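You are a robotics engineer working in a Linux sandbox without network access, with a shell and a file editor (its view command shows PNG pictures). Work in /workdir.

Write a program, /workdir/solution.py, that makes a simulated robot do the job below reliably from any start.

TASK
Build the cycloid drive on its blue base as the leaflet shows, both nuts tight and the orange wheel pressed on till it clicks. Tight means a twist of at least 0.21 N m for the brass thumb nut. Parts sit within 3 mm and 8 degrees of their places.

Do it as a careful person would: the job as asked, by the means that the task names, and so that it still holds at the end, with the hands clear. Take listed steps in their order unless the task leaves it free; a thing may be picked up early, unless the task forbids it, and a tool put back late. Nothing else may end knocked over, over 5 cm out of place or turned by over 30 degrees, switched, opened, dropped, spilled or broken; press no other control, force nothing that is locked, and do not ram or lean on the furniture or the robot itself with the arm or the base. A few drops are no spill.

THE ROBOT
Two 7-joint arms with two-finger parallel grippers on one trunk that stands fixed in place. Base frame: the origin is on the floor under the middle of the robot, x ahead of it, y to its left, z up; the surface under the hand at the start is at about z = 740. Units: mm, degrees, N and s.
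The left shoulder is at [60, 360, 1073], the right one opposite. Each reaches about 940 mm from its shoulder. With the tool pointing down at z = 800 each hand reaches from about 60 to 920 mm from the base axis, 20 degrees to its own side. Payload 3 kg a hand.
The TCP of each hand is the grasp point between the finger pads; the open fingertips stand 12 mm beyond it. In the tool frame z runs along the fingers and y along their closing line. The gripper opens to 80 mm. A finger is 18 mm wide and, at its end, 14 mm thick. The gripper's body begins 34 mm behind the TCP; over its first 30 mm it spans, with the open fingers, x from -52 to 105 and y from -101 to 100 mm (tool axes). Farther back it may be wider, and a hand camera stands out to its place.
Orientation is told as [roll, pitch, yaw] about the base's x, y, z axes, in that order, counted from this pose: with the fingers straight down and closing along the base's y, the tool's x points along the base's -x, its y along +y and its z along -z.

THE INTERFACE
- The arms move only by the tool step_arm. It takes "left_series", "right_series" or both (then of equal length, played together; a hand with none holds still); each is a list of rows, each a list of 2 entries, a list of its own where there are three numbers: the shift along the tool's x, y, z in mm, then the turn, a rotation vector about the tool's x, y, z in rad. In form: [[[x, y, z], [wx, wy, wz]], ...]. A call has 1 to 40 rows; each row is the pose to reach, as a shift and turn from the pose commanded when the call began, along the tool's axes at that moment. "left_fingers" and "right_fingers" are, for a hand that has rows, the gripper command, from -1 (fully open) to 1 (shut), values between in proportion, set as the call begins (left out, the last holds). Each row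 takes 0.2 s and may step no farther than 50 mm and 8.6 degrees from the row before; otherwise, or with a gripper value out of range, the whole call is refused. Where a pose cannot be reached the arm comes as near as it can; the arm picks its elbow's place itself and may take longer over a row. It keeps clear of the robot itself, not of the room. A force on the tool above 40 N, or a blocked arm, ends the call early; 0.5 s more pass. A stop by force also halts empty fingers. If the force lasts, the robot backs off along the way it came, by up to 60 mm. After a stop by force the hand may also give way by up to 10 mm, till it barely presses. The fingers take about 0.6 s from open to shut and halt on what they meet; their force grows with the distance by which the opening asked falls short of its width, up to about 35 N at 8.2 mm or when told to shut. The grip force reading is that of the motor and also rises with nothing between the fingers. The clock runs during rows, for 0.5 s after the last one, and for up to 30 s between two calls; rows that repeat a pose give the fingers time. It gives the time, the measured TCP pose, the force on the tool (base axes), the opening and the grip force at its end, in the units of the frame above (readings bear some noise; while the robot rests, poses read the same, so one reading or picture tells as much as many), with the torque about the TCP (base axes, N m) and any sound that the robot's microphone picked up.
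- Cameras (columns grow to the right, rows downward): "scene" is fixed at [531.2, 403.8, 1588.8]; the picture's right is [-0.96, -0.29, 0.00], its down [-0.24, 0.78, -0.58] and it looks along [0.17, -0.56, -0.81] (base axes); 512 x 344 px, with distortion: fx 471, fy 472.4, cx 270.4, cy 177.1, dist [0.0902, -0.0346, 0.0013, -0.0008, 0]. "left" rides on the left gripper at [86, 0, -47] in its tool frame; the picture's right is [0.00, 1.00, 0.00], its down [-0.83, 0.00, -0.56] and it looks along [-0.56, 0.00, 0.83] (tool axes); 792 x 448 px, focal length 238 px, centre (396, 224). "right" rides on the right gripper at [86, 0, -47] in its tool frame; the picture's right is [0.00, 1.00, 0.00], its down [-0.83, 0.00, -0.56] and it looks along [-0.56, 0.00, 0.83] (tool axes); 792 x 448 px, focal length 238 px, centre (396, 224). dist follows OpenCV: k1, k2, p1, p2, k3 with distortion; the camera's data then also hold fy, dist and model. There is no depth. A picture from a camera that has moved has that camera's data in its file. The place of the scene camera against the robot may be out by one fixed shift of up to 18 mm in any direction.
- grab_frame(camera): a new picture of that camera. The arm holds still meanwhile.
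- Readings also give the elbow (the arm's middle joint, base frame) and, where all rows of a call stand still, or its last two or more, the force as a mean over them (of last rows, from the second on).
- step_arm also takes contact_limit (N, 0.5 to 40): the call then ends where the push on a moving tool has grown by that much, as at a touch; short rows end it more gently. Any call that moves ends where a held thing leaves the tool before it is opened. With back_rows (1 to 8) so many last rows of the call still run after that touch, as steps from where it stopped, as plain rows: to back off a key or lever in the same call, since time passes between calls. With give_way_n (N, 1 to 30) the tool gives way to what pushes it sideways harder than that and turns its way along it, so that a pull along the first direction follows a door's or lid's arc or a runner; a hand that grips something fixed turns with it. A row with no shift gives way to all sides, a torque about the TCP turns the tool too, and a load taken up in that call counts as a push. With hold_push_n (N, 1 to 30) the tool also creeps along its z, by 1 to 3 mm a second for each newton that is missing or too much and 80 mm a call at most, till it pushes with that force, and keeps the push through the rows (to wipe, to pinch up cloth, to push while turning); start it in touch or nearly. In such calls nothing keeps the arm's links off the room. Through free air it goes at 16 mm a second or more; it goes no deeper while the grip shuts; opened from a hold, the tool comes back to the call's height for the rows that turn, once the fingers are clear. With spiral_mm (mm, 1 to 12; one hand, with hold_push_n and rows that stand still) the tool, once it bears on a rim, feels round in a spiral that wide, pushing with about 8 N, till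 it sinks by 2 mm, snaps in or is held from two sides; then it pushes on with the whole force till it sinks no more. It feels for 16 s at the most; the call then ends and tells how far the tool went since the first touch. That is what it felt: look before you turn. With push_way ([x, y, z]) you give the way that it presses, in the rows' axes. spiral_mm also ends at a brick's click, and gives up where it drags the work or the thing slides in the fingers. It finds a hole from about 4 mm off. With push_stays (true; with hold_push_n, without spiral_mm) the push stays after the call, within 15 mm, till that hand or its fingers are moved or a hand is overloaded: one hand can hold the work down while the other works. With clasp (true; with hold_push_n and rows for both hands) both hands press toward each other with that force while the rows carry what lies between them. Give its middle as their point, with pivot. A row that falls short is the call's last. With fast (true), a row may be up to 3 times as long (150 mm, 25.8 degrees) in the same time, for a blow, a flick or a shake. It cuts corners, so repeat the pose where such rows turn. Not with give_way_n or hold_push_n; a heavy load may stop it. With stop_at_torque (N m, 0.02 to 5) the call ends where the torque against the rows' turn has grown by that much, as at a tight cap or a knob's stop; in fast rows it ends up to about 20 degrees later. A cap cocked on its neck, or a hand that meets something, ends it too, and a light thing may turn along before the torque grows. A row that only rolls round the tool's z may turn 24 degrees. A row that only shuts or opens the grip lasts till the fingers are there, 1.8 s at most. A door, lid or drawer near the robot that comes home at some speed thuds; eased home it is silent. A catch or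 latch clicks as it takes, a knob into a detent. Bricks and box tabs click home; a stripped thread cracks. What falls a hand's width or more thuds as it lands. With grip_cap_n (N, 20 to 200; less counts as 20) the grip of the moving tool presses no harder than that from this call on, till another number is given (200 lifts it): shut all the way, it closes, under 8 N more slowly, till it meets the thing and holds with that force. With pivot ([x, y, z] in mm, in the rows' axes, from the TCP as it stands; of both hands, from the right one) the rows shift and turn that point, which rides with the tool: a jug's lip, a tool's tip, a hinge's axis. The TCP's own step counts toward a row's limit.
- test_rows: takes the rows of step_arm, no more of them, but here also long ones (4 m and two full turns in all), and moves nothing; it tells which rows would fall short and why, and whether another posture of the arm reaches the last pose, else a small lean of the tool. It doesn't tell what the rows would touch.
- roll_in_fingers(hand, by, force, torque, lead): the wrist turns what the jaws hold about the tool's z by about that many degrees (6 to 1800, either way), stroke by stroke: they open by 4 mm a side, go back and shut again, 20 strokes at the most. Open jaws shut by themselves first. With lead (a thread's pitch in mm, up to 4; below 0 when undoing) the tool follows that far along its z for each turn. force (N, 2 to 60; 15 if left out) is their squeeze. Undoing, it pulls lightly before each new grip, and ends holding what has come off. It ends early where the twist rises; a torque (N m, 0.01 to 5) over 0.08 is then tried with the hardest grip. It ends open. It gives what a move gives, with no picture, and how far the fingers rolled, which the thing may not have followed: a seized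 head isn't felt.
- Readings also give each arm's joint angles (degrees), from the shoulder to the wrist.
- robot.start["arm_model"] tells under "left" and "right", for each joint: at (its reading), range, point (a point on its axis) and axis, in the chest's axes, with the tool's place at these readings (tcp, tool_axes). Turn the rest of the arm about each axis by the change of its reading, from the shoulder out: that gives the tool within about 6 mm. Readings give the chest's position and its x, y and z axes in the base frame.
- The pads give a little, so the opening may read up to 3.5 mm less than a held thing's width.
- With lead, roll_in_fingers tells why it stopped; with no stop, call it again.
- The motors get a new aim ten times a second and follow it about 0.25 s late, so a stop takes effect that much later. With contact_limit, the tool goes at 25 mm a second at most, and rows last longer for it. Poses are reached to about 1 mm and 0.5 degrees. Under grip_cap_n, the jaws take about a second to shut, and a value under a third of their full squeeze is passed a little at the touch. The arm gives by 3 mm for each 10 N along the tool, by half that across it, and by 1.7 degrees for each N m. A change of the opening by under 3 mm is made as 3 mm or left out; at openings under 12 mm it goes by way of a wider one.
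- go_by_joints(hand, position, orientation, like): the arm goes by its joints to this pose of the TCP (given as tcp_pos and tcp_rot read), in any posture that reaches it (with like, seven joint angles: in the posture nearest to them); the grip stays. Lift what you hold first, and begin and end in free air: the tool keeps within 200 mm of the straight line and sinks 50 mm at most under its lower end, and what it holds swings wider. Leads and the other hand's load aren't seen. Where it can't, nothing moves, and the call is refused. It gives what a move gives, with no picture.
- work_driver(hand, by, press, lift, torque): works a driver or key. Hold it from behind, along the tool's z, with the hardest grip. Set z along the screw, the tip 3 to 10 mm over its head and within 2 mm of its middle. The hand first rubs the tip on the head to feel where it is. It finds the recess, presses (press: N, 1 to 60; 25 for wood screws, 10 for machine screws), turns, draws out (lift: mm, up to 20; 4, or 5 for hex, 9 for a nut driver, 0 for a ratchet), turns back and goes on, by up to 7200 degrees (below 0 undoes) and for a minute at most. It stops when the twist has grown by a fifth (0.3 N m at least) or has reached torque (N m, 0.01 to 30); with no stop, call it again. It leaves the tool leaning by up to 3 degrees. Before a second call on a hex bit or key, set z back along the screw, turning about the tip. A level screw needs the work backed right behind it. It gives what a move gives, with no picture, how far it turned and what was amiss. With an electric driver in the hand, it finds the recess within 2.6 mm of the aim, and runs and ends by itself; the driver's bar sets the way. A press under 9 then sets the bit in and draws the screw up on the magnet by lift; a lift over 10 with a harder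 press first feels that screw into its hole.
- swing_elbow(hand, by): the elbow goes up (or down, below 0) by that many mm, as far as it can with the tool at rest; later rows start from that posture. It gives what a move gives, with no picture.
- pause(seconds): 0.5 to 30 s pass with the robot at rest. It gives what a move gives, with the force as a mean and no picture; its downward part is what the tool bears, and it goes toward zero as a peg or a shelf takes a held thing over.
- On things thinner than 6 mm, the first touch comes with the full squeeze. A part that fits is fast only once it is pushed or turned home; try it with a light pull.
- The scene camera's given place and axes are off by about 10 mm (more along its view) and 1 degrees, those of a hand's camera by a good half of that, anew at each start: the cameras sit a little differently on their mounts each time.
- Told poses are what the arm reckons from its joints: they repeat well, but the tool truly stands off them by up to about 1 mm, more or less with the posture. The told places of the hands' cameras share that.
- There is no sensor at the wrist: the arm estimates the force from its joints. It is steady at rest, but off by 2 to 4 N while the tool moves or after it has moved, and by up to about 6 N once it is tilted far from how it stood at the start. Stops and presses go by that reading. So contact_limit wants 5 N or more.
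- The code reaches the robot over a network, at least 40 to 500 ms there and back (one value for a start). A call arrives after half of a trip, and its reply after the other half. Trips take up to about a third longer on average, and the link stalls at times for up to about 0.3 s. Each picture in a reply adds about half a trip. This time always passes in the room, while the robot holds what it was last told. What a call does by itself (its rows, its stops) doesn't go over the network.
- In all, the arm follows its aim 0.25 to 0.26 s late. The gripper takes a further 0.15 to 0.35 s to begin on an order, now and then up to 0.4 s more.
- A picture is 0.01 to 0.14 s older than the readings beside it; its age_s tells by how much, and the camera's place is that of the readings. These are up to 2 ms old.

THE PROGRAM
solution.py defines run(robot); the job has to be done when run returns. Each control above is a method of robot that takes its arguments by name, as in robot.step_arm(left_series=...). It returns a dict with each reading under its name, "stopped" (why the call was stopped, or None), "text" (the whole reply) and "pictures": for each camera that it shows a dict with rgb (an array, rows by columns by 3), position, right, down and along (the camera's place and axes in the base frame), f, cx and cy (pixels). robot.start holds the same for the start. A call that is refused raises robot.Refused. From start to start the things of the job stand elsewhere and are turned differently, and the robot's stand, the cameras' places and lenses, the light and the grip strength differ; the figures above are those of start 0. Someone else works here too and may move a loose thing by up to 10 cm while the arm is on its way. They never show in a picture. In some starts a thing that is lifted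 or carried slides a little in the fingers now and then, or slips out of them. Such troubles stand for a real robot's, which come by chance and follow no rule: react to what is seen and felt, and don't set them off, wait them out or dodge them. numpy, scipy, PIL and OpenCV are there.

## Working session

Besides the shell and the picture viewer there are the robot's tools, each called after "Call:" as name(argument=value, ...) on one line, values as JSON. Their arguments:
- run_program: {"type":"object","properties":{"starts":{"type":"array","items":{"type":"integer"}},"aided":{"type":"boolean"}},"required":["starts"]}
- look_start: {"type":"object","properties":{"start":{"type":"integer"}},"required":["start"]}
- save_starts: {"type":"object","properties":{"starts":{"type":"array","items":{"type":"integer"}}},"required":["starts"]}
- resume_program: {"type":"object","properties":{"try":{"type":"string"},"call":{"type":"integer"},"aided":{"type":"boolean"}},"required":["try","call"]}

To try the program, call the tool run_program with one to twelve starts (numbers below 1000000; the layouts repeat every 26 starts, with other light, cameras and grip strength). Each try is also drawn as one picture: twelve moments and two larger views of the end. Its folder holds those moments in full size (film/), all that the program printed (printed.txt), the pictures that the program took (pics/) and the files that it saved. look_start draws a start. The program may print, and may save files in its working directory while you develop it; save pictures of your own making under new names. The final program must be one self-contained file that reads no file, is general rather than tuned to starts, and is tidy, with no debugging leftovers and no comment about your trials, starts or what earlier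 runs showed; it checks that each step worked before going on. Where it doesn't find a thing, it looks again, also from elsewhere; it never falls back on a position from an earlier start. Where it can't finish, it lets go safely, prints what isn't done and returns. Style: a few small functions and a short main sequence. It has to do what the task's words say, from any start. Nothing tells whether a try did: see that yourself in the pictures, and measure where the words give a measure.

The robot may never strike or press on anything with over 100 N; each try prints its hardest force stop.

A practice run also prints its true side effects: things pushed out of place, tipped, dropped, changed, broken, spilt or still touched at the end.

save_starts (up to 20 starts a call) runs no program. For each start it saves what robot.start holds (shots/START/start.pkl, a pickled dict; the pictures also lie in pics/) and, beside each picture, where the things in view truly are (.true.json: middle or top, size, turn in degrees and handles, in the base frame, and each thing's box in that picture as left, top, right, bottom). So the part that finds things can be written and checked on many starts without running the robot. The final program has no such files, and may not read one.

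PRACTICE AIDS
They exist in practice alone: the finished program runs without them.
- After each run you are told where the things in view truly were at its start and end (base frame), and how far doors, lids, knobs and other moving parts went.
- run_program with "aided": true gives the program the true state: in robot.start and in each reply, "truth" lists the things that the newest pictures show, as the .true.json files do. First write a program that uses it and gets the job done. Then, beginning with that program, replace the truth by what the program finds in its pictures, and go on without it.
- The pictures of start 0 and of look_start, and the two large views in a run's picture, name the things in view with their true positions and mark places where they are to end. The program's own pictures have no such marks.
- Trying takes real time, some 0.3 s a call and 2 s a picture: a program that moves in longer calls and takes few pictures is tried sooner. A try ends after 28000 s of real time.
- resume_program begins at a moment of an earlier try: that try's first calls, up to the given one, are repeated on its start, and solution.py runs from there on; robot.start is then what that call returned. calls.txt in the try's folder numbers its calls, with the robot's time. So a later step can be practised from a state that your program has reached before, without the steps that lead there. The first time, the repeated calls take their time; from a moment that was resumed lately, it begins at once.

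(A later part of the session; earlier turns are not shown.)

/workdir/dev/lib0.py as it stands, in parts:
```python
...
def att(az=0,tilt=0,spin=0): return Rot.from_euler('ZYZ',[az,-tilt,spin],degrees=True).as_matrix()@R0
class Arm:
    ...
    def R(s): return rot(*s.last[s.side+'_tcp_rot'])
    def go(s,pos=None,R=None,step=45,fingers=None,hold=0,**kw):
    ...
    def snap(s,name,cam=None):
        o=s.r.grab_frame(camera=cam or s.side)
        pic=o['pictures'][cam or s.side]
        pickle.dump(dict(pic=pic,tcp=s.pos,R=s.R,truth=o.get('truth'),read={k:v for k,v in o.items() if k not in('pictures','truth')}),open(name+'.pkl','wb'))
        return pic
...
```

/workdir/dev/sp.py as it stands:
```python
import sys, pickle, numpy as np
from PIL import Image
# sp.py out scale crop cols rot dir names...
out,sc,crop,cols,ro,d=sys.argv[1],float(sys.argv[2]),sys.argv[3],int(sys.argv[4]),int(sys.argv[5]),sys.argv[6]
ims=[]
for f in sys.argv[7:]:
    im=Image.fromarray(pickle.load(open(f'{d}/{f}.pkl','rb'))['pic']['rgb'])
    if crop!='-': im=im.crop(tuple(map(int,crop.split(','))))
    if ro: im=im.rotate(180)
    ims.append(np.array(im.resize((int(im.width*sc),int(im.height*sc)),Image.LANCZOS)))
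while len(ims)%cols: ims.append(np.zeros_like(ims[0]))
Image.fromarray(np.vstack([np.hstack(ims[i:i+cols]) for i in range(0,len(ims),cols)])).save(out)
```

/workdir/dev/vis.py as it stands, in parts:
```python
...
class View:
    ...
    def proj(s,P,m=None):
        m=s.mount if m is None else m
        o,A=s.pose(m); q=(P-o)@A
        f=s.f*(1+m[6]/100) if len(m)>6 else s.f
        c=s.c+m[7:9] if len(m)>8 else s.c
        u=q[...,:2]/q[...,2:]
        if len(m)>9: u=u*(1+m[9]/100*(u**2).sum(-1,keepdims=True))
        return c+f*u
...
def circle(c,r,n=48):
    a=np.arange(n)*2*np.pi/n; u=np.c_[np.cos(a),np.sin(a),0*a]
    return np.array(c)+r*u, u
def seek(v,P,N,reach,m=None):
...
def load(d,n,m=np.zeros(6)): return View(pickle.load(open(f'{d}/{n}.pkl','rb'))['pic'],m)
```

View /workdir/pics/a.png

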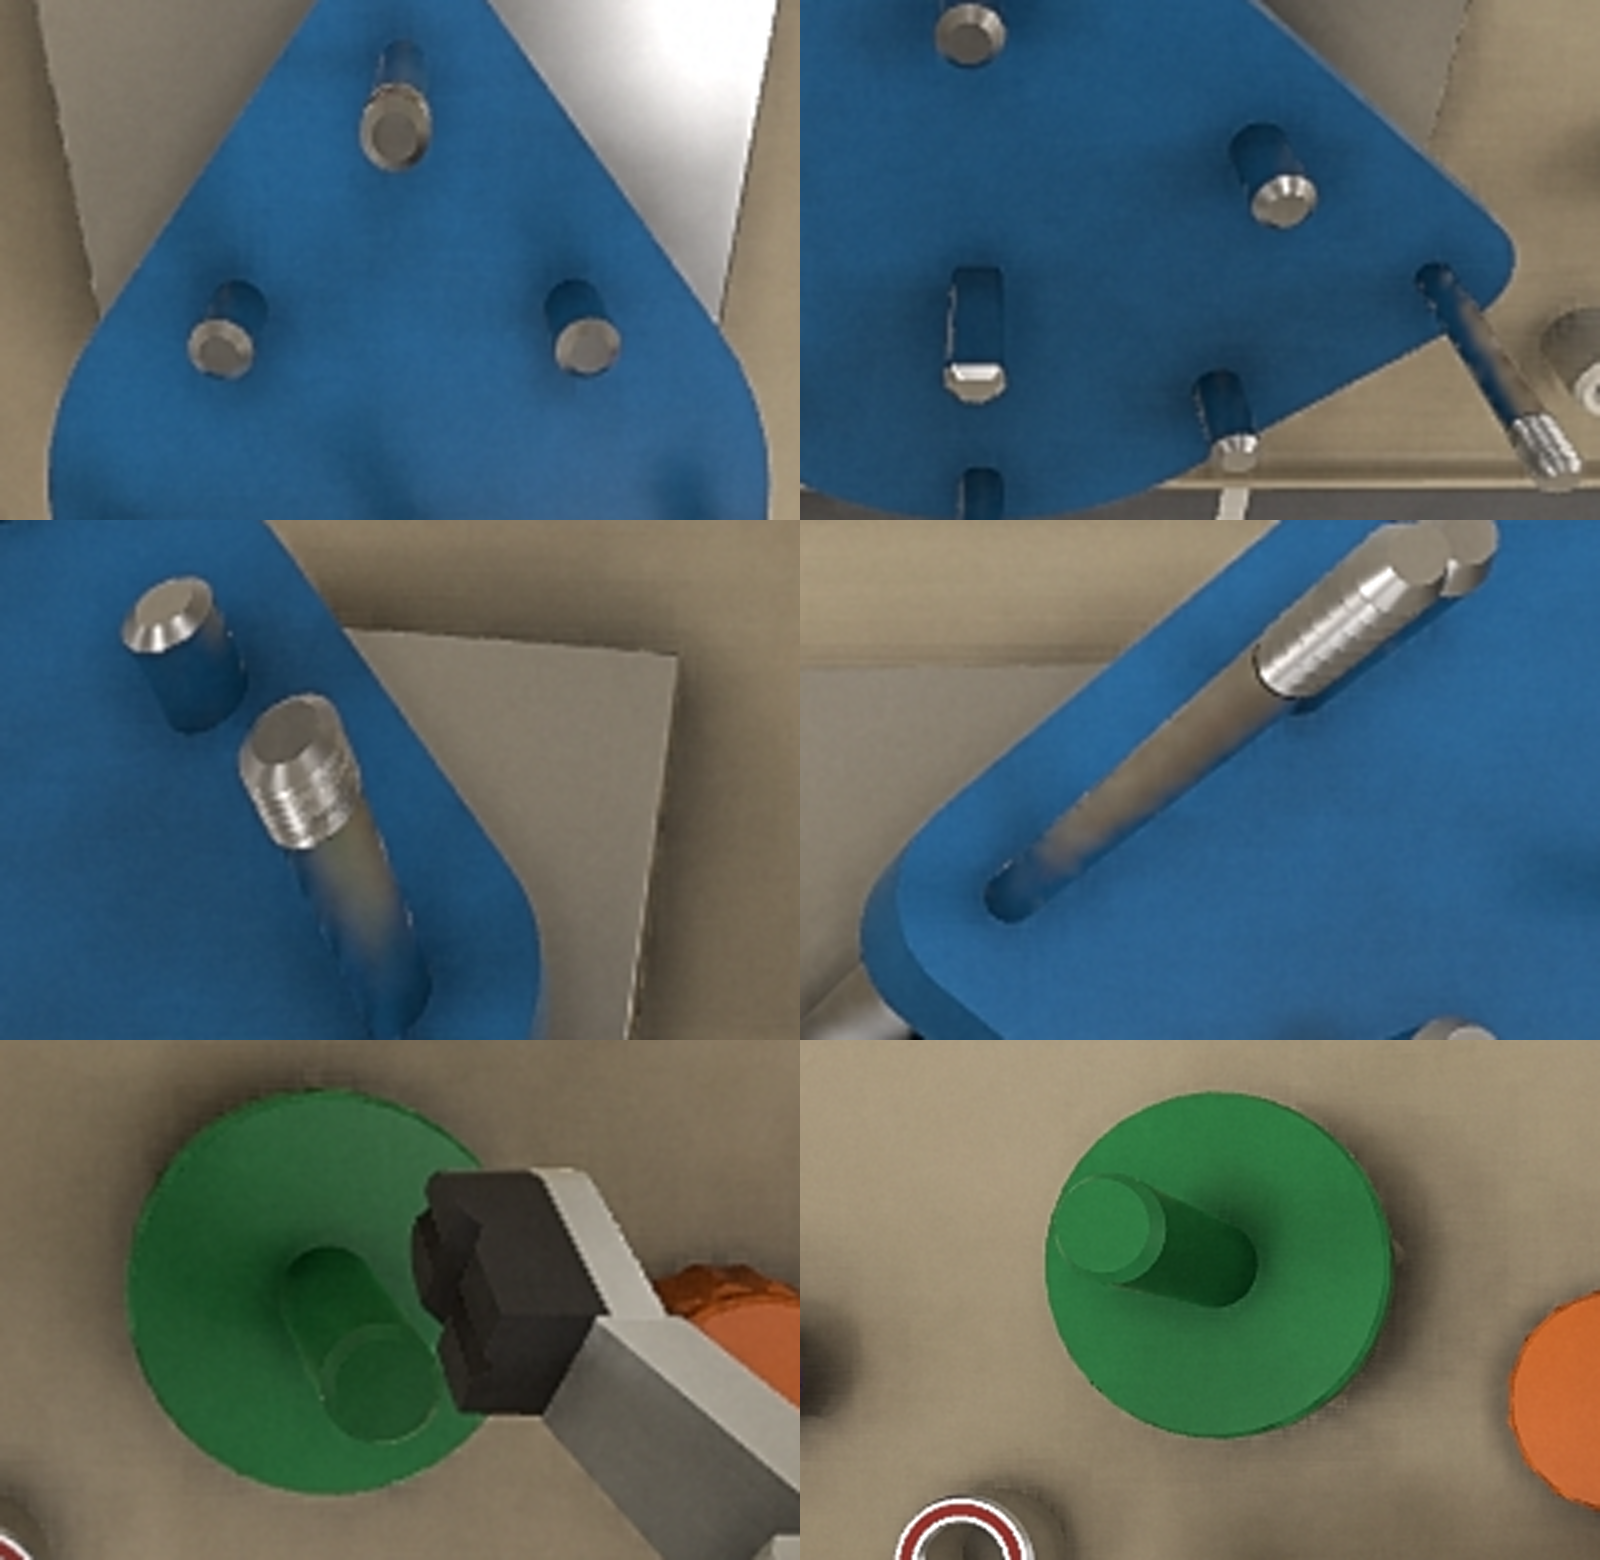

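```bash
cd /workdir; cat > dev/t5.py <<'E'
import sys; sys.path.insert(0,'dev')
from vis import *
np.set_printoptions(precision=2,suppress=True,linewidth=200)
D='runs/004_start0'
from PIL import Image
names=['base_top','base_top2','base_a0','base_a90','base_a180','cam_top','cam_far','roller_top','nut_top','bridge_top','bridge_far','disc_top','hub_top']
V=[load(D,n) for n in names]
G=dict(bx=790,by=-125,yaw=0,zt=786,th=8,R1=57,R2=11,L=70,Rp=45,zp=799,rp=4,zr=764,rr=9,zs=803,post=70,zpost=828)
keys=list(G)
def outline(R1,R2,L):
    b=np.arcsin((R1-R2)/L); P=[];N=[]
    for a in np.linspace(0,b,8)[:-1]: P.append([R1*np.cos(a),R1*np.sin(a)]); N.append([np.cos(a),np.sin(a)])
    n=np.array([np.cos(b),np.sin(b)])
    for t in np.linspace(0,1,12)[:-1]: P.append(R1*n*(1-t)+t*(R2*n+[0,L])); N.append(n)
    for a in np.linspace(b,np.pi/2,6): P.append([R2*np.cos(a),L+R2*np.sin(a)]); N.append([np.cos(a),np.sin(a)])
    P=np.array(P);N=np.array(N)
    S=[[1,1],[1,-1],[-1,1],[-1,-1]]
    return np.vstack([P*s for s in S]),np.vstack([N*s for s in S])
def model(g,o):
    P,N=outline(g['R1'],g['R2'],g['L']); c=np.array([g['bx'],g['by']])
    Rz=Rot.from_euler('z',g['yaw'],degrees=True).as_matrix()[:2,:2]
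    P=P@Rz.T+c; N=N@Rz.T
    z=np.where(((o[:2]-P)*N).sum(1)>0,g['zt']-g['th'],g['zt'])
    out=[(np.c_[P,z],np.c_[N,0*z])]
    for k in range(6):
        a=np.radians(60*k+g['yaw']); out.append(circle((c[0]+g['Rp']*np.cos(a),c[1]+g['Rp']*np.sin(a),g['zp']),g['rp'],12))
    p,n=circle((c[0],c[1],g['zs']),g['rp'],12); k=n[:,0]>-0.6; out.append((p[k],n[k]))
    for x in (793,845):
        for y in (11,63,115): out.append(circle((x,y,g['zr']),g['rr'],12))
    return np.vstack([a for a,b in out]),np.vstack([b for a,b in out])
x=np.r_[[G[k] for k in keys],[ -0.11,-0.32,-7,0.08,-0.08,0.46],np.zeros(6*len(V))]
def un(x): return dict(zip(keys,x)),x[len(keys):len(keys)+6],x[len(keys)+6:].reshape(-1,6)
for reach in (6,4,3,2,1.5,1.5):
    g,m,dm=un(x); obs=[]
    for v,d in zip(V,dm):
        P,N=model(g,v.o); q,n,w=seek(v,P,N,reach,m+d); w*=~((q[:,1]>295)&(abs(q[:,0]-396)>85)); obs.append((q,n,w))
    def f(x):
        g,m,dm=un(x)
        return np.concatenate([((v.proj(model(g,v.o)[0],m+d)-q)*n).sum(1)*w for v,d,(q,n,w) in zip(V,dm,obs)]+[(dm/[.5,.5,.5,.05,.05,.05]).ravel()*(0.3 if reach<3.5 else 3)])
    r=least_squares(f,x,loss='cauchy',f_scale=0.15*reach,max_nfev=8,x_scale='jac'); x=r.x
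    g,m,dm=un(x); print({k:round(float(v),2) for k,v in g.items()},m,np.median(abs(r.fun[r.fun!=0])))
print(dm)
pickle.dump((names,g,m,dm),open('dev/ba0.pkl','wb'))
ims=[]
for v,d in list(zip(V,dm))[1:5]:
    im=cv2.resize(v.rgb,None,fx=2.5,fy=2.5,interpolation=cv2.INTER_CUBIC)
    for p in v.proj(model(g,v.o)[0],m+d): cv2.circle(im,tuple(np.round((p+.5)*2.5-.5).astype(int).tolist()),1,(255,0,0),-1)
    ims.append(im[170:850,590:1390])
Image.fromarray(np.vstack([np.hstack(ims[i:i+2]) for i in (0,2)])).save('pics/a.png')
E
time python3 dev/t5.py
```

```text
{'bx': 789.81, 'by': -125.29, 'yaw': -0.22, 'zt': 786.82, 'th': 0.16, 'R1': 58.29, 'R2': 11.85, 'L': 70.25, 'Rp': 46.06, 'zp': 798.12, 'rp': 4.26, 'zr': 762.17, 'rr': 8.54, 'zs': 802.87, 'post': 70.0, 'zpost': 828.0} [ 0.29 -0.9  -6.8  -0.01 -0.08  0.35] 1.2767751686980384
{'bx': 789.79, 'by': -125.36, 'yaw': -0.29, 'zt': 788.53, 'th': -4.57, 'R1': 58.46, 'R2': 12.01, 'L': 70.35, 'Rp': 46.13, 'zp': 797.8, 'rp': 4.41, 'zr': 761.77, 'rr': 8.77, 'zs': 802.91, 'post': 70.0, 'zpost': 828.0} [ 0.31 -0.94 -6.87  0.01 -0.09  0.34] 0.8055682655569986
{'bx': 790.17, 'by': -125.08, 'yaw': -0.09, 'zt': 791.12, 'th': 3.55, 'R1': 57.73, 'R2': 11.98, 'L': 70.36, 'Rp': 46.06, 'zp': 796.7, 'rp': 4.44, 'zr': 761.4, 'rr': 9.11, 'zs': 802.21, 'post': 4375.01, 'zpost': 15406.58} [ 0.45 -1.43 -6.12 -0.14 -0.18  0.26] 0.4600156741287199
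{'bx': 790.17, 'by': -125.08, 'yaw': -0.09, 'zt': 791.12, 'th': 3.55, 'R1': 57.73, 'R2': 11.98, 'L': 70.36, 'Rp': 46.06, 'zp': 796.7, 'rp': 4.44, 'zr': 761.4, 'rr': 9.11, 'zs': 802.21, 'post': 4375.01, 'zpost': 15406.58} [ 0.45 -1.43 -6.12 -0.14 -0.18  0.26] 0.43561124909299004
{'bx': 790.17, 'by': -125.08, 'yaw': -0.09, 'zt': 791.12, 'th': 3.55, 'R1': 57.73, 'R2': 11.98, 'L': 70.36, 'Rp': 46.06, 'zp': 796.7, 'rp': 4.44, 'zr': 761.4, 'rr': 9.11, 'zs': 802.21, 'post': 4375.01, 'zpost': 15406.58} [ 0.45 -1.43 -6.12 -0.14 -0.18  0.26] 0.3763139863259322
{'bx': 790.17, 'by': -125.08, 'yaw': -0.09, 'zt': 791.12, 'th': 3.55, 'R1': 57.73, 'R2': 11.98, 'L': 70.36, 'Rp': 46.06, 'zp': 796.7, 'rp': 4.44, 'zr': 761.4, 'rr': 9.11, 'zs': 802.21, 'post': 4375.01, 'zpost': 15406.58} [ 0.45 -1.43 -6.12 -0.14 -0.18  0.26] 0.3763139863259322
[[ 0.5  -0.24  1.38  0.11 -0.34 -0.08]
 [ 1.12 -0.06  1.91  0.1  -0.34 -0.08]
 [ 0.78  0.69  0.01 -0.    0.09 -0.01]
 [ 1.78 -0.2   4.19 -0.21 -0.17  0.12]
 [-0.43 -0.28 -0.84  0.01  0.14 -0.11]
 [-0.59  0.2  -0.63 -0.05  0.01  0.07]
 [-0.77  0.09 -0.01  0.03  0.06  0.12]
 [-0.45  0.22  0.38 -0.02  0.15 -0.14]
 [ 0.01  0.02 -0.63  0.03 -0.07  0.11]
 [ 0.03  0.53  0.46 -0.02  0.    0.  ]
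 [-0.89  0.33 -1.    0.08 -0.    0.03]
 [ 0.19 -0.55 -0.56  0.01  0.01  0.01]
 [-0.03 -0.62 -1.71 -0.06  0.15 -0.05]]
real	0m8.204s
user	0m9.313s
sys	0m0.212s
```

```bash
cd /workdir; python3 - <<'E'
s=open('dev/t5.py').read()
s=s.replace("zt=786,th=8,R1=57,R2=11,L=70,Rp=45,zp=799,rp=4,zr=764,rr=9,zs=803,post=70,zpost=828","zt=785,th=8,R1=59,R2=12,L=71,Rp=46,zp=797.5,rp=4,zr=763,rr=9,zs=802")
s=s.replace("for reach in (6,4,3,2,1.5,1.5):","""def blue(v):
    u=View.__new__(View); u.__dict__=dict(v.__dict__); i=v.img; b=(i[...,2]-i[...,0])/(i.sum(2)+30)*200; u.img=np.dstack([b,b,b]); return u
for reach in (6,6,4,4,3,2,1.5,1.5):""")
s=s.replace("q,n,w=seek(v,P,N,reach,m+d);","q,n,w=seek(v,P,N,reach,m+d); k=len(P)-72; q[:k],n[:k],w[:k]=seek(blue(v),P[:k],N[:k],reach,m+d);")
s=s.replace("max_nfev=8,x_scale='jac'","max_nfev=15")
open('dev/t5.py','w').write(s)
E
time python3 dev/t5.py
```

```text
{'bx': 790.24, 'by': -125.5, 'yaw': -0.08, 'zt': 790.8, 'th': 10.83, 'R1': 56.87, 'R2': 12.75, 'L': 68.44, 'Rp': 46.45, 'zp': 794.97, 'rp': 4.13, 'zr': 759.93, 'rr': 8.62, 'zs': 799.56} [ 1.12 -1.09 -4.6   0.02 -0.33  0.32] 0.6611525195923634
{'bx': 790.11, 'by': -125.15, 'yaw': -0.0, 'zt': 791.96, 'th': 9.46, 'R1': 56.65, 'R2': 12.1, 'L': 69.4, 'Rp': 46.27, 'zp': 793.13, 'rp': 4.25, 'zr': 758.84, 'rr': 8.76, 'zs': 797.98} [ 0.89 -0.79 -2.6   0.14 -0.37  0.29] 0.5046980383508479
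{'bx': 790.0, 'by': -125.11, 'yaw': -0.01, 'zt': 792.32, 'th': 9.18, 'R1': 56.6, 'R2': 12.16, 'L': 69.36, 'Rp': 46.11, 'zp': 792.91, 'rp': 4.19, 'zr': 758.68, 'rr': 8.98, 'zs': 797.95} [ 0.73 -0.51 -2.6   0.19 -0.35  0.3 ] 0.3005239275400797
{'bx': 789.98, 'by': -125.09, 'yaw': -0.01, 'zt': 792.3, 'th': 8.83, 'R1': 56.63, 'R2': 12.14, 'L': 69.44, 'Rp': 46.06, 'zp': 792.82, 'rp': 4.12, 'zr': 758.7, 'rr': 8.99, 'zs': 798.07} [ 0.63 -0.51 -2.61  0.19 -0.35  0.3 ] 0.26614103000043704
{'bx': 790.14, 'by': -125.09, 'yaw': 0.05, 'zt': 793.06, 'th': 8.44, 'R1': 56.67, 'R2': 12.0, 'L': 69.7, 'Rp': 46.05, 'zp': 793.49, 'rp': 4.07, 'zr': 759.63, 'rr': 9.0, 'zs': 799.01} [ 0.82 -0.74 -3.63  0.16 -0.36  0.26] 0.21367171568973642
{'bx': 790.12, 'by': -125.08, 'yaw': 0.04, 'zt': 793.01, 'th': 8.33, 'R1': 56.69, 'R2': 11.93, 'L': 69.8, 'Rp': 46.04, 'zp': 793.34, 'rp': 4.01, 'zr': 759.58, 'rr': 9.0, 'zs': 799.26} [ 0.8  -0.68 -3.54  0.18 -0.35  0.26] 0.1827953622795008
{'bx': 790.13, 'by': -125.08, 'yaw': 0.05, 'zt': 792.95, 'th': 8.33, 'R1': 56.69, 'R2': 11.93, 'L': 69.81, 'Rp': 46.05, 'zp': 793.22, 'rp': 3.99, 'zr': 759.52, 'rr': 9.0, 'zs': 799.56} [ 0.78 -0.65 -3.45  0.18 -0.35  0.25] 0.165164957300161
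{'bx': 790.12, 'by': -125.09, 'yaw': 0.05, 'zt': 792.98, 'th': 8.32, 'R1': 56.7, 'R2': 11.95, 'L': 69.8, 'Rp': 46.05, 'zp': 793.22, 'rp': 3.98, 'zr': 759.55, 'rr': 9.0, 'zs': 799.94} [ 0.78 -0.64 -3.48  0.18 -0.35  0.25] 0.16284593410639267
[[-0.08  0.   -0.08  0.01 -0.02 -0.01]
 [ 0.31  0.03  0.19 -0.01  0.01  0.  ]
 [ 3.82 -0.   -0.61 -0.01 -0.    0.07]
 [ 0.84  1.11  0.78 -0.02  0.08 -0.01]
 [-0.34 -1.84 -1.37 -0.18  0.19 -0.14]
 [ 0.16  0.06 -0.22  0.01 -0.14 -0.  ]
 [ 0.05  0.45  0.25  0.03  0.01  0.05]
 [-0.13  0.11  0.25 -0.01 -0.04 -0.01]
 [ 0.56 -0.22 -0.59  0.01 -0.06  0.01]
 [-0.09 -0.01 -1.31  0.   -0.   -0.  ]
 [-0.76  0.14 -0.43  0.    0.07 -0.  ]
 [-0.13 -0.53  0.16  0.    0.01  0.01]
 [ 0.01 -0.53  0.32  0.01 -0.   -0.01]]
real	0m49.066s
user	0m58.150s
sys	0m0.168s
```

View /workdir/pics/a.png

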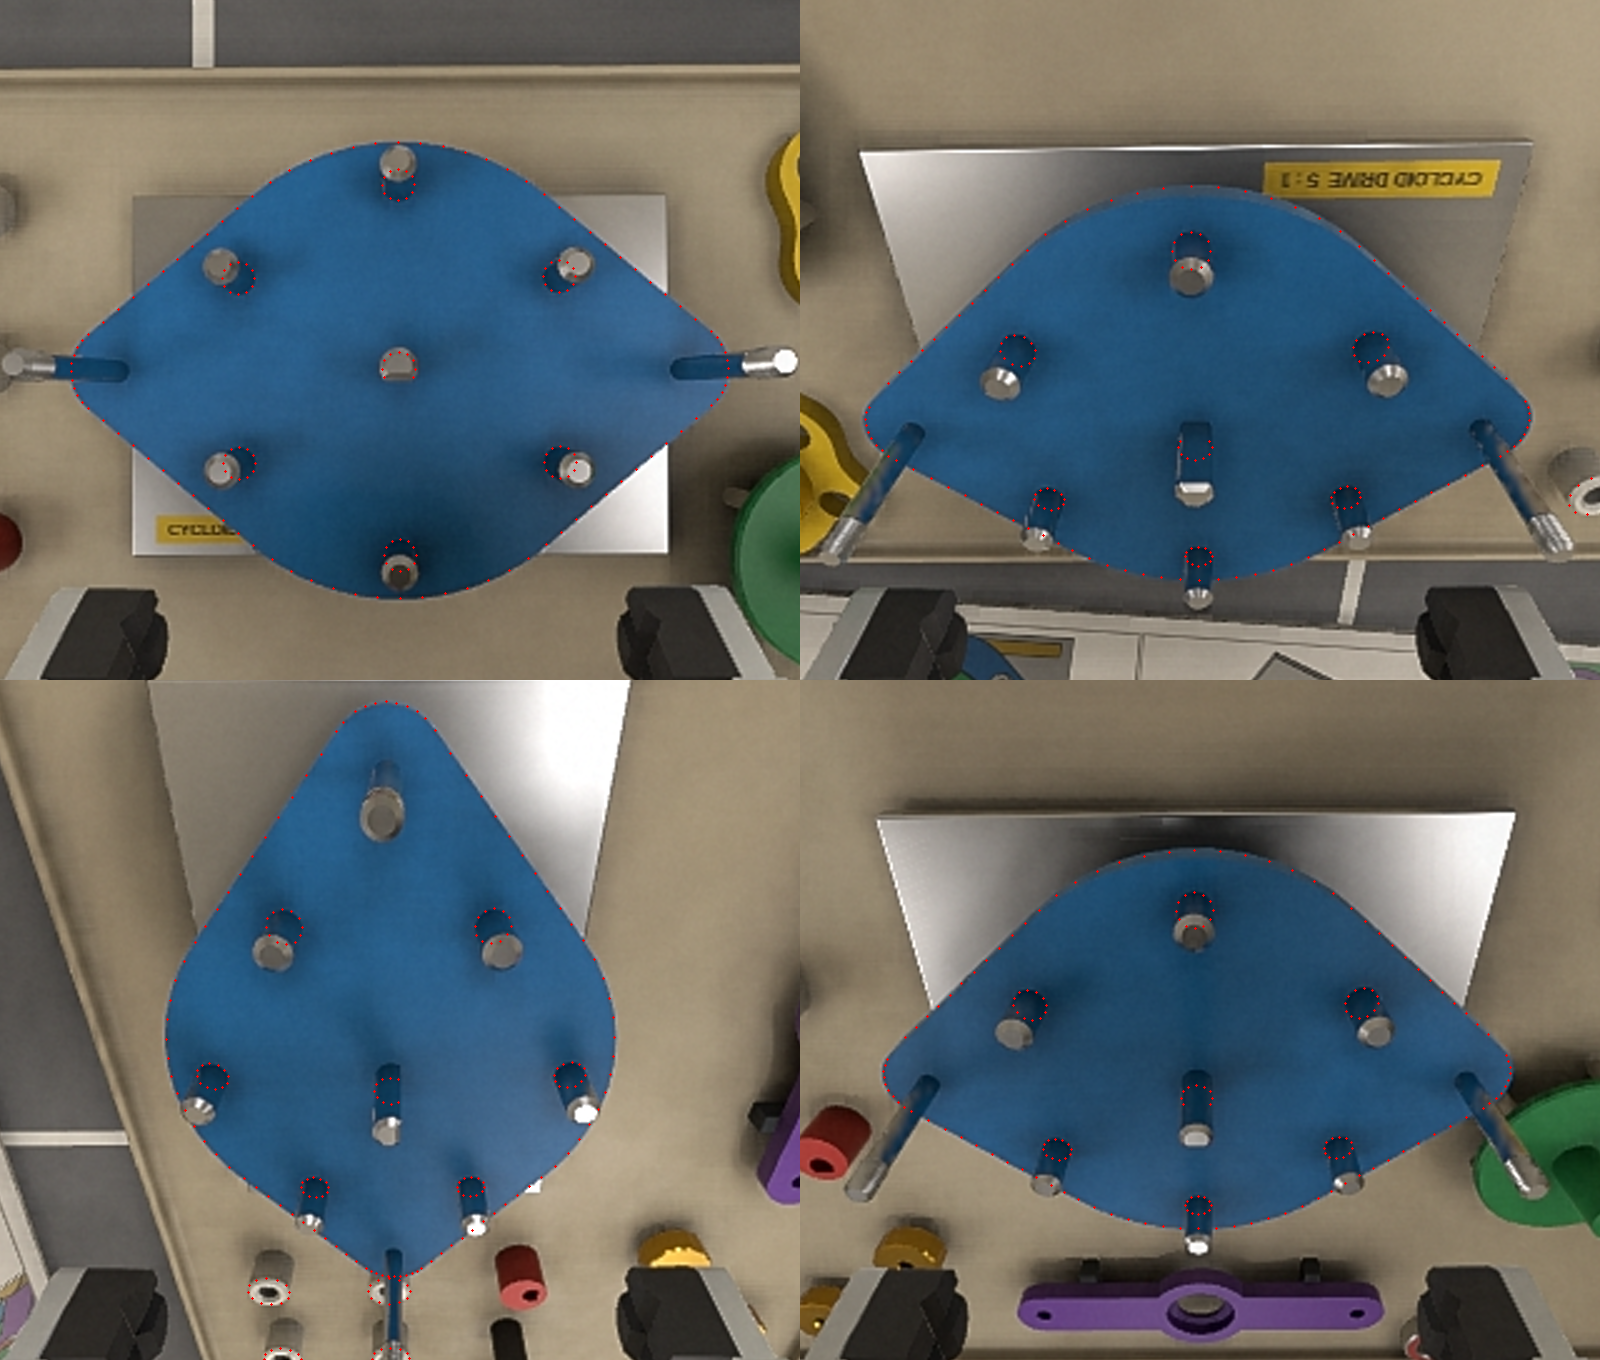

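```bash
cd /workdir; cat dev/lib0.py > solution.py; cat >> solution.py <<'E'
def run(robot):
    a=Arm(robot,'right')
    i=0
    a.go([700,-125,950],att(0,0,-45))
    for spin,tilt,x,y,z in [(-90,0,790,-125,890),(-45,0,790,-100,890),(0,0,800,-60,890),(0,20,810,-60,890),(0,20,750,-60,850),(45,0,790,-100,890),(90,0,790,-125,890),(90,0,740,-125,885),(135,0,780,-100,890),(180,0,780,-70,890),(180,17,760,-70,880),(180,34,740,-70,885),(180,34,740,-125,885),(225,0,780,-100,890)]:
        a.go([x,y,z],att(0,tilt,spin)); a.snap(f'b{i}'); i+=1
    a.go([700,-125,950],att(0,0,120)); a.go([620,-125,900],att(0,0,0))
    for n,p in [('hub',(700,-258,815)),('disc',(815,-285,850)),('nut',(640,0,800)),('cam',(700,11,805)),('tb',(590,-241,790)),('wheel',(620,-375,795)),('bridge',(610,-125,800))]:
        a.go([p[0],p[1],900],att(0,18,0)); a.go(p); a.snap('s_'+n); a.go([p[0],p[1],900])
    for d in (10,3,1,0.5,-0.5,-1,-3,-10,0.3,0.3,0.3):
        a.go(a.pos+[d,0,0])
    for d in (10,3,1,0.5,-0.5,-1,-3,-10,0.3,0.3,0.3):
        a.go(a.pos+[0,d,0])
    for y in (-75,-125):
      for x in (780,785,790,795,800):
        d=a.R.T@(np.array([x,y+70,845])-a.pos); w=Rot.from_matrix(a.R.T@att(0,0,0)).as_rotvec()
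        print(x,y,robot.test_rows(right_series=[[list(d),list(w)]])['text'][:400])
E
```

```text
(no output)
```

Call:
run_program(starts=[0])

```text
start 0: the program ran to its end; ended at 85 s after 91 calls; force stops 0; side effects: none; picture: runs/005_start0/film.png
truly, at the start (base frame, mm): ring roller middle [845.0, 115.0, 755.0], turned -90.0 degrees; ring roller middle [845.0, 63.0, 755.0], turned -90.0 degrees; ring roller middle [845.0, 11.0, 755.0], turned -90.0 degrees; ring roller middle [793.0, 115.0, 755.0], turned -90.0 degrees; ring roller middle [793.0, 63.0, 755.0], turned -90.0 degrees; ring roller middle [793.0, 11.0, 755.0], turned -90.0 degrees; bridge spacer middle [735.0, 115.0, 759.0], turned -90.0 degrees; bridge spacer middle [735.0, 63.0, 759.0], turned -90.0 degrees; eccentric cam middle [735.0, 11.0, 755.0], turned -90.0 degrees; cam bearing middle [635.0, 110.0, 754.0], turned 180.0 degrees; lobed disc middle [841.0, -285.0, 755.0], turned -63.0 degrees; output hub middle [734.0, -258.0, 771.0], turned 2.0 degrees; bearing bridge middle [640.0, -125.0, 760.0], turned -90.0 degrees; top bearing middle [600.0, -241.0, 751.0], turned 93.0 degrees; brass thumb nut middle [630.0, 50.0, 753.0], turned 180.0 degrees; brass thumb nut middle [670.0, 0.0, 753.0], turned 180.0 degrees
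truly, at the end (base frame, mm): ring roller middle [845.0, 115.0, 755.0], turned -90.0 degrees; ring roller middle [845.0, 63.0, 755.0], turned -90.0 degrees; ring roller middle [845.0, 11.0, 755.0], turned -90.0 degrees; ring roller middle [793.0, 115.0, 755.0], turned -90.0 degrees; ring roller middle [793.0, 63.0, 755.0], turned -90.0 degrees; ring roller middle [793.0, 11.0, 755.0], turned -90.0 degrees; bridge spacer middle [735.0, 115.0, 759.0], turned -90.0 degrees; bridge spacer middle [735.0, 63.0, 759.0], turned -90.0 degrees; eccentric cam middle [735.0, 11.0, 755.0], turned -90.0 degrees; cam bearing middle [635.0, 110.0, 754.0], turned 180.0 degrees; lobed disc middle [841.0, -285.0, 755.0], turned -63.0 degrees; output hub middle [734.0, -258.0, 771.0], turned 2.0 degrees; bearing bridge middle [640.0, -125.0, 760.0], turned -90.0 degrees; top bearing middle [600.0, -241.0, 751.0], turned 93.0 degrees; brass thumb nut middle [630.0, 50.0, 753.0], turned 180.0 degrees; brass thumb nut middle [670.0, 0.0, 753.0], turned 180.0 degrees
 -0.1] F [-0.4, -0.6, -0.4] open 80.0 0.1 None [19.9, 18.5, 3.4, 126.9, -24.3, 19.6, 44.9]
right go [ 610.1 -112.3  899.7] err [ 0.5  0.  -0.2] [0.  0.1 0. ] F [-0.1, -0.1, -0.1] open 80.0 0.0 None [20.0, 18.8, 3.5, 126.6, -24.3, 19.8, 45.1]
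right go [ 610.6 -111.3  899.5] err [-0.4 -0.1  0.3] [-0.   0.   0.1] F [-0.2, -0.3, 0.4] open 80.0 0.1 None [20.2, 18.7, 3.5, 126.5, -24.4, 19.8, 45.3]
right go [ 610.2 -110.9  899.8] err [ 0.  -0.5 -0.1] [0. 0. 0.] F [-0.2, -0.2, 0.3] open 80.0 0.1 None [20.2, 18.7, 3.5, 126.5, -24.4, 19.8, 45.3]
right go [ 610.2 -111.9  899.7] err [0.  0.5 0. ] [0. 0. 0.] F [-0.2, -0.3, 0.3] open 80.0 0.0 None [20.2, 18.7, 3.5, 126.5, -24.4, 19.8, 45.3]
right go [ 610.2 -112.4  899.7] err [ 0.3  0.  -0.1] [0. 0. 0.] F [0.1, -0.3, 0.3] open 80.0 0.0 None [20.0, 18.7, 3.5, 126.6, -24.3, 19.7, 45.1]
right go [ 610.5 -115.4  899.6] err [-0.1 -0.4 -0.1] [0. 0. 0.] F [-0.3, -0.4, 0.2] open 80.0 0.1 None [19.8, 18.5, 3.5, 126.9, -24.2, 19.5, 44.8]
right go [ 610.4 -125.8  899.5] err [ 0.1  0.7 -0.1] [0.1 0.  0. ] F [-0.6, 0.2, -0.3] open 80.0 0.0 None [18.8, 18.0, 3.5, 127.8, -23.9, 18.9, 43.7]
right go [ 610.5 -124.8  899.4] err [ 0.1 -0.3  0.1] [-0.1 -0.  -0. ] F [-0.6, 0.1, -0.3] open 80.0 0.0 None [18.9, 18.0, 3.4, 127.8, -24.0, 19.0, 43.7]
right go [ 610.6 -124.8  899.5] err [-0.3  0.4  0.1] [0. 0. 0.] F [-0.4, 0.0, -0.2] open 80.0 0.1 None [19.0, 18.1, 3.4, 127.8, -24.0, 19.0, 43.9]
right go [ 610.3 -124.1  899.6] err [ 0.  -0.3 -0.1] [0. 0. 0.] F [-0.4, 0.0, -0.3] open 80.0 0.0 None [19.0, 18.1, 3.4, 127.8, -24.0, 19.0, 43.8]
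780 -75 every row is in reach
785 -75 every row is in reach
790 -75 right hand would fall short: row 1 (row 1: the arm is stretched; short by 4.0 mm and 0.0 degrees; no clear posture reaches the last pose from here; it does with the tool turned by [21.0, -21.0, 0.0] degrees about the base axes)
795 -75 right hand would fall short: row 1 (row 1: the arm is stretched; short by 8.0 mm and 1.0 degrees; no clear posture reaches the last pose from here; it does with the tool turned by [21.0, -21.0, 0.0] degrees about the base axes)
800 -75 right hand would fall short: row 1 (row 1: the arm is stretched; short by 12.0 mm and 1.0 degrees; no clear posture reaches the last pose from here; it does with the tool turned by [21.0, -21.0, 0.0] degrees about the base axes)
780 -125 every row is in reach
785 -125 every row is in reach
790 -125 every row is in reach
795 -125 every row is in reach
800 -125 every row is in reach
```

```bash
cd /workdir; D=runs/005_start0; grep -v "^7\|^8" $D/printed.txt | tail -24 | cut -c1-90; python3 dev/sp.py pics/a.png 2.5 296,190,496,370 3 1 $D s_hub s_disc s_nut s_cam s_tb s_wheel s_bridge b4 b3
```

```text
right go [ 610. -125.  800.] err [-0.2  0.1  0.5] [ 0.   0.2 -0.1] F [0.3, 0.5, -0.8] open
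right go [ 610. -125.  900.] err [-0.6 -0.2 -0.2] [0. 0. 0.] F [-1.2, 1.1, 0.6] open 80.0 
right go [ 619.4 -125.2  899.8] err [0.3 0.1 0.5] [-0.1  0.   0.1] F [-1.0, 0.6, 0.4] open
right go [ 622.7 -125.1  900.3] err [ 0.  -0.1 -0.4] [0. 0. 0.] F [-1.6, 0.4, 0.4] open 80
right go [ 623.7 -125.2  899.9] err [ 0.   0.2 -0.1] [0. 0. 0.] F [-1.8, 0.3, 0.2] open 80
right go [ 624.2 -125.   899.8] err [-0.5  0.   0.1] [0. 0. 0.] F [-1.8, 0.3, 0.2] open 80
right go [ 623.2 -125.   899.9] err [0.5 0.  0. ] [0. 0. 0.] F [-1.7, 0.3, 0.2] open 80.0 
right go [ 622.7 -125.   899.9] err [-0.1 -0.4  0. ] [ 0.  -0.1  0. ] F [-1.6, 0.4, -0.1] 
right go [ 619.6 -125.4  899.9] err [0.4 0.5 0. ] [0. 0. 0.] F [-1.2, 0.3, -0.2] open 80.0
right go [ 610.  -124.9  899.9] err [-0.1 -0.2 -0.5] [-0.   0.  -0.1] F [0.1, -0.2, -0.8] 
right go [ 610.2 -125.1  899.4] err [-0.2  0.3  0.1] [0.  0.1 0.1] F [0.0, 0.1, -0.7] open
right go [ 610.3 -124.8  899.5] err [-0.4  0.   0. ] [0. 0. 0.] F [0.0, 0.1, -0.7] open 80
right go [ 610.2 -124.8  899.5] err [-0.3  0.   0. ] [0. 0. 0.] F [0.0, 0.1, -0.8] open 80
right go [ 609.9 -114.8  899.5] err [ 0.2 -0.5  0.2] [-0.  -0.1 -0.1] F [-0.4, -0.6, -0.4]
right go [ 610.1 -112.3  899.7] err [ 0.5  0.  -0.2] [0.  0.1 0. ] F [-0.1, -0.1, -0.1] op
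right go [ 610.6 -111.3  899.5] err [-0.4 -0.1  0.3] [-0.   0.   0.1] F [-0.2, -0.3, 0.4] 
right go [ 610.2 -110.9  899.8] err [ 0.  -0.5 -0.1] [0. 0. 0.] F [-0.2, -0.2, 0.3] open 8
right go [ 610.2 -111.9  899.7] err [0.  0.5 0. ] [0. 0. 0.] F [-0.2, -0.3, 0.3] open 80.0
right go [ 610.2 -112.4  899.7] err [ 0.3  0.  -0.1] [0. 0. 0.] F [0.1, -0.3, 0.3] open 80
right go [ 610.5 -115.4  899.6] err [-0.1 -0.4 -0.1] [0. 0. 0.] F [-0.3, -0.4, 0.2] open 8
right go [ 610.4 -125.8  899.5] err [ 0.1  0.7 -0.1] [0.1 0.  0. ] F [-0.6, 0.2, -0.3] ope
right go [ 610.5 -124.8  899.4] err [ 0.1 -0.3  0.1] [-0.1 -0.  -0. ] F [-0.6, 0.1, -0.3] 
right go [ 610.6 -124.8  899.5] err [-0.3  0.4  0.1] [0. 0. 0.] F [-0.4, 0.0, -0.2] open 8
right go [ 610.3 -124.1  899.6] err [ 0.  -0.3 -0.1] [0. 0. 0.] F [-0.4, 0.0, -0.3] open 8
```

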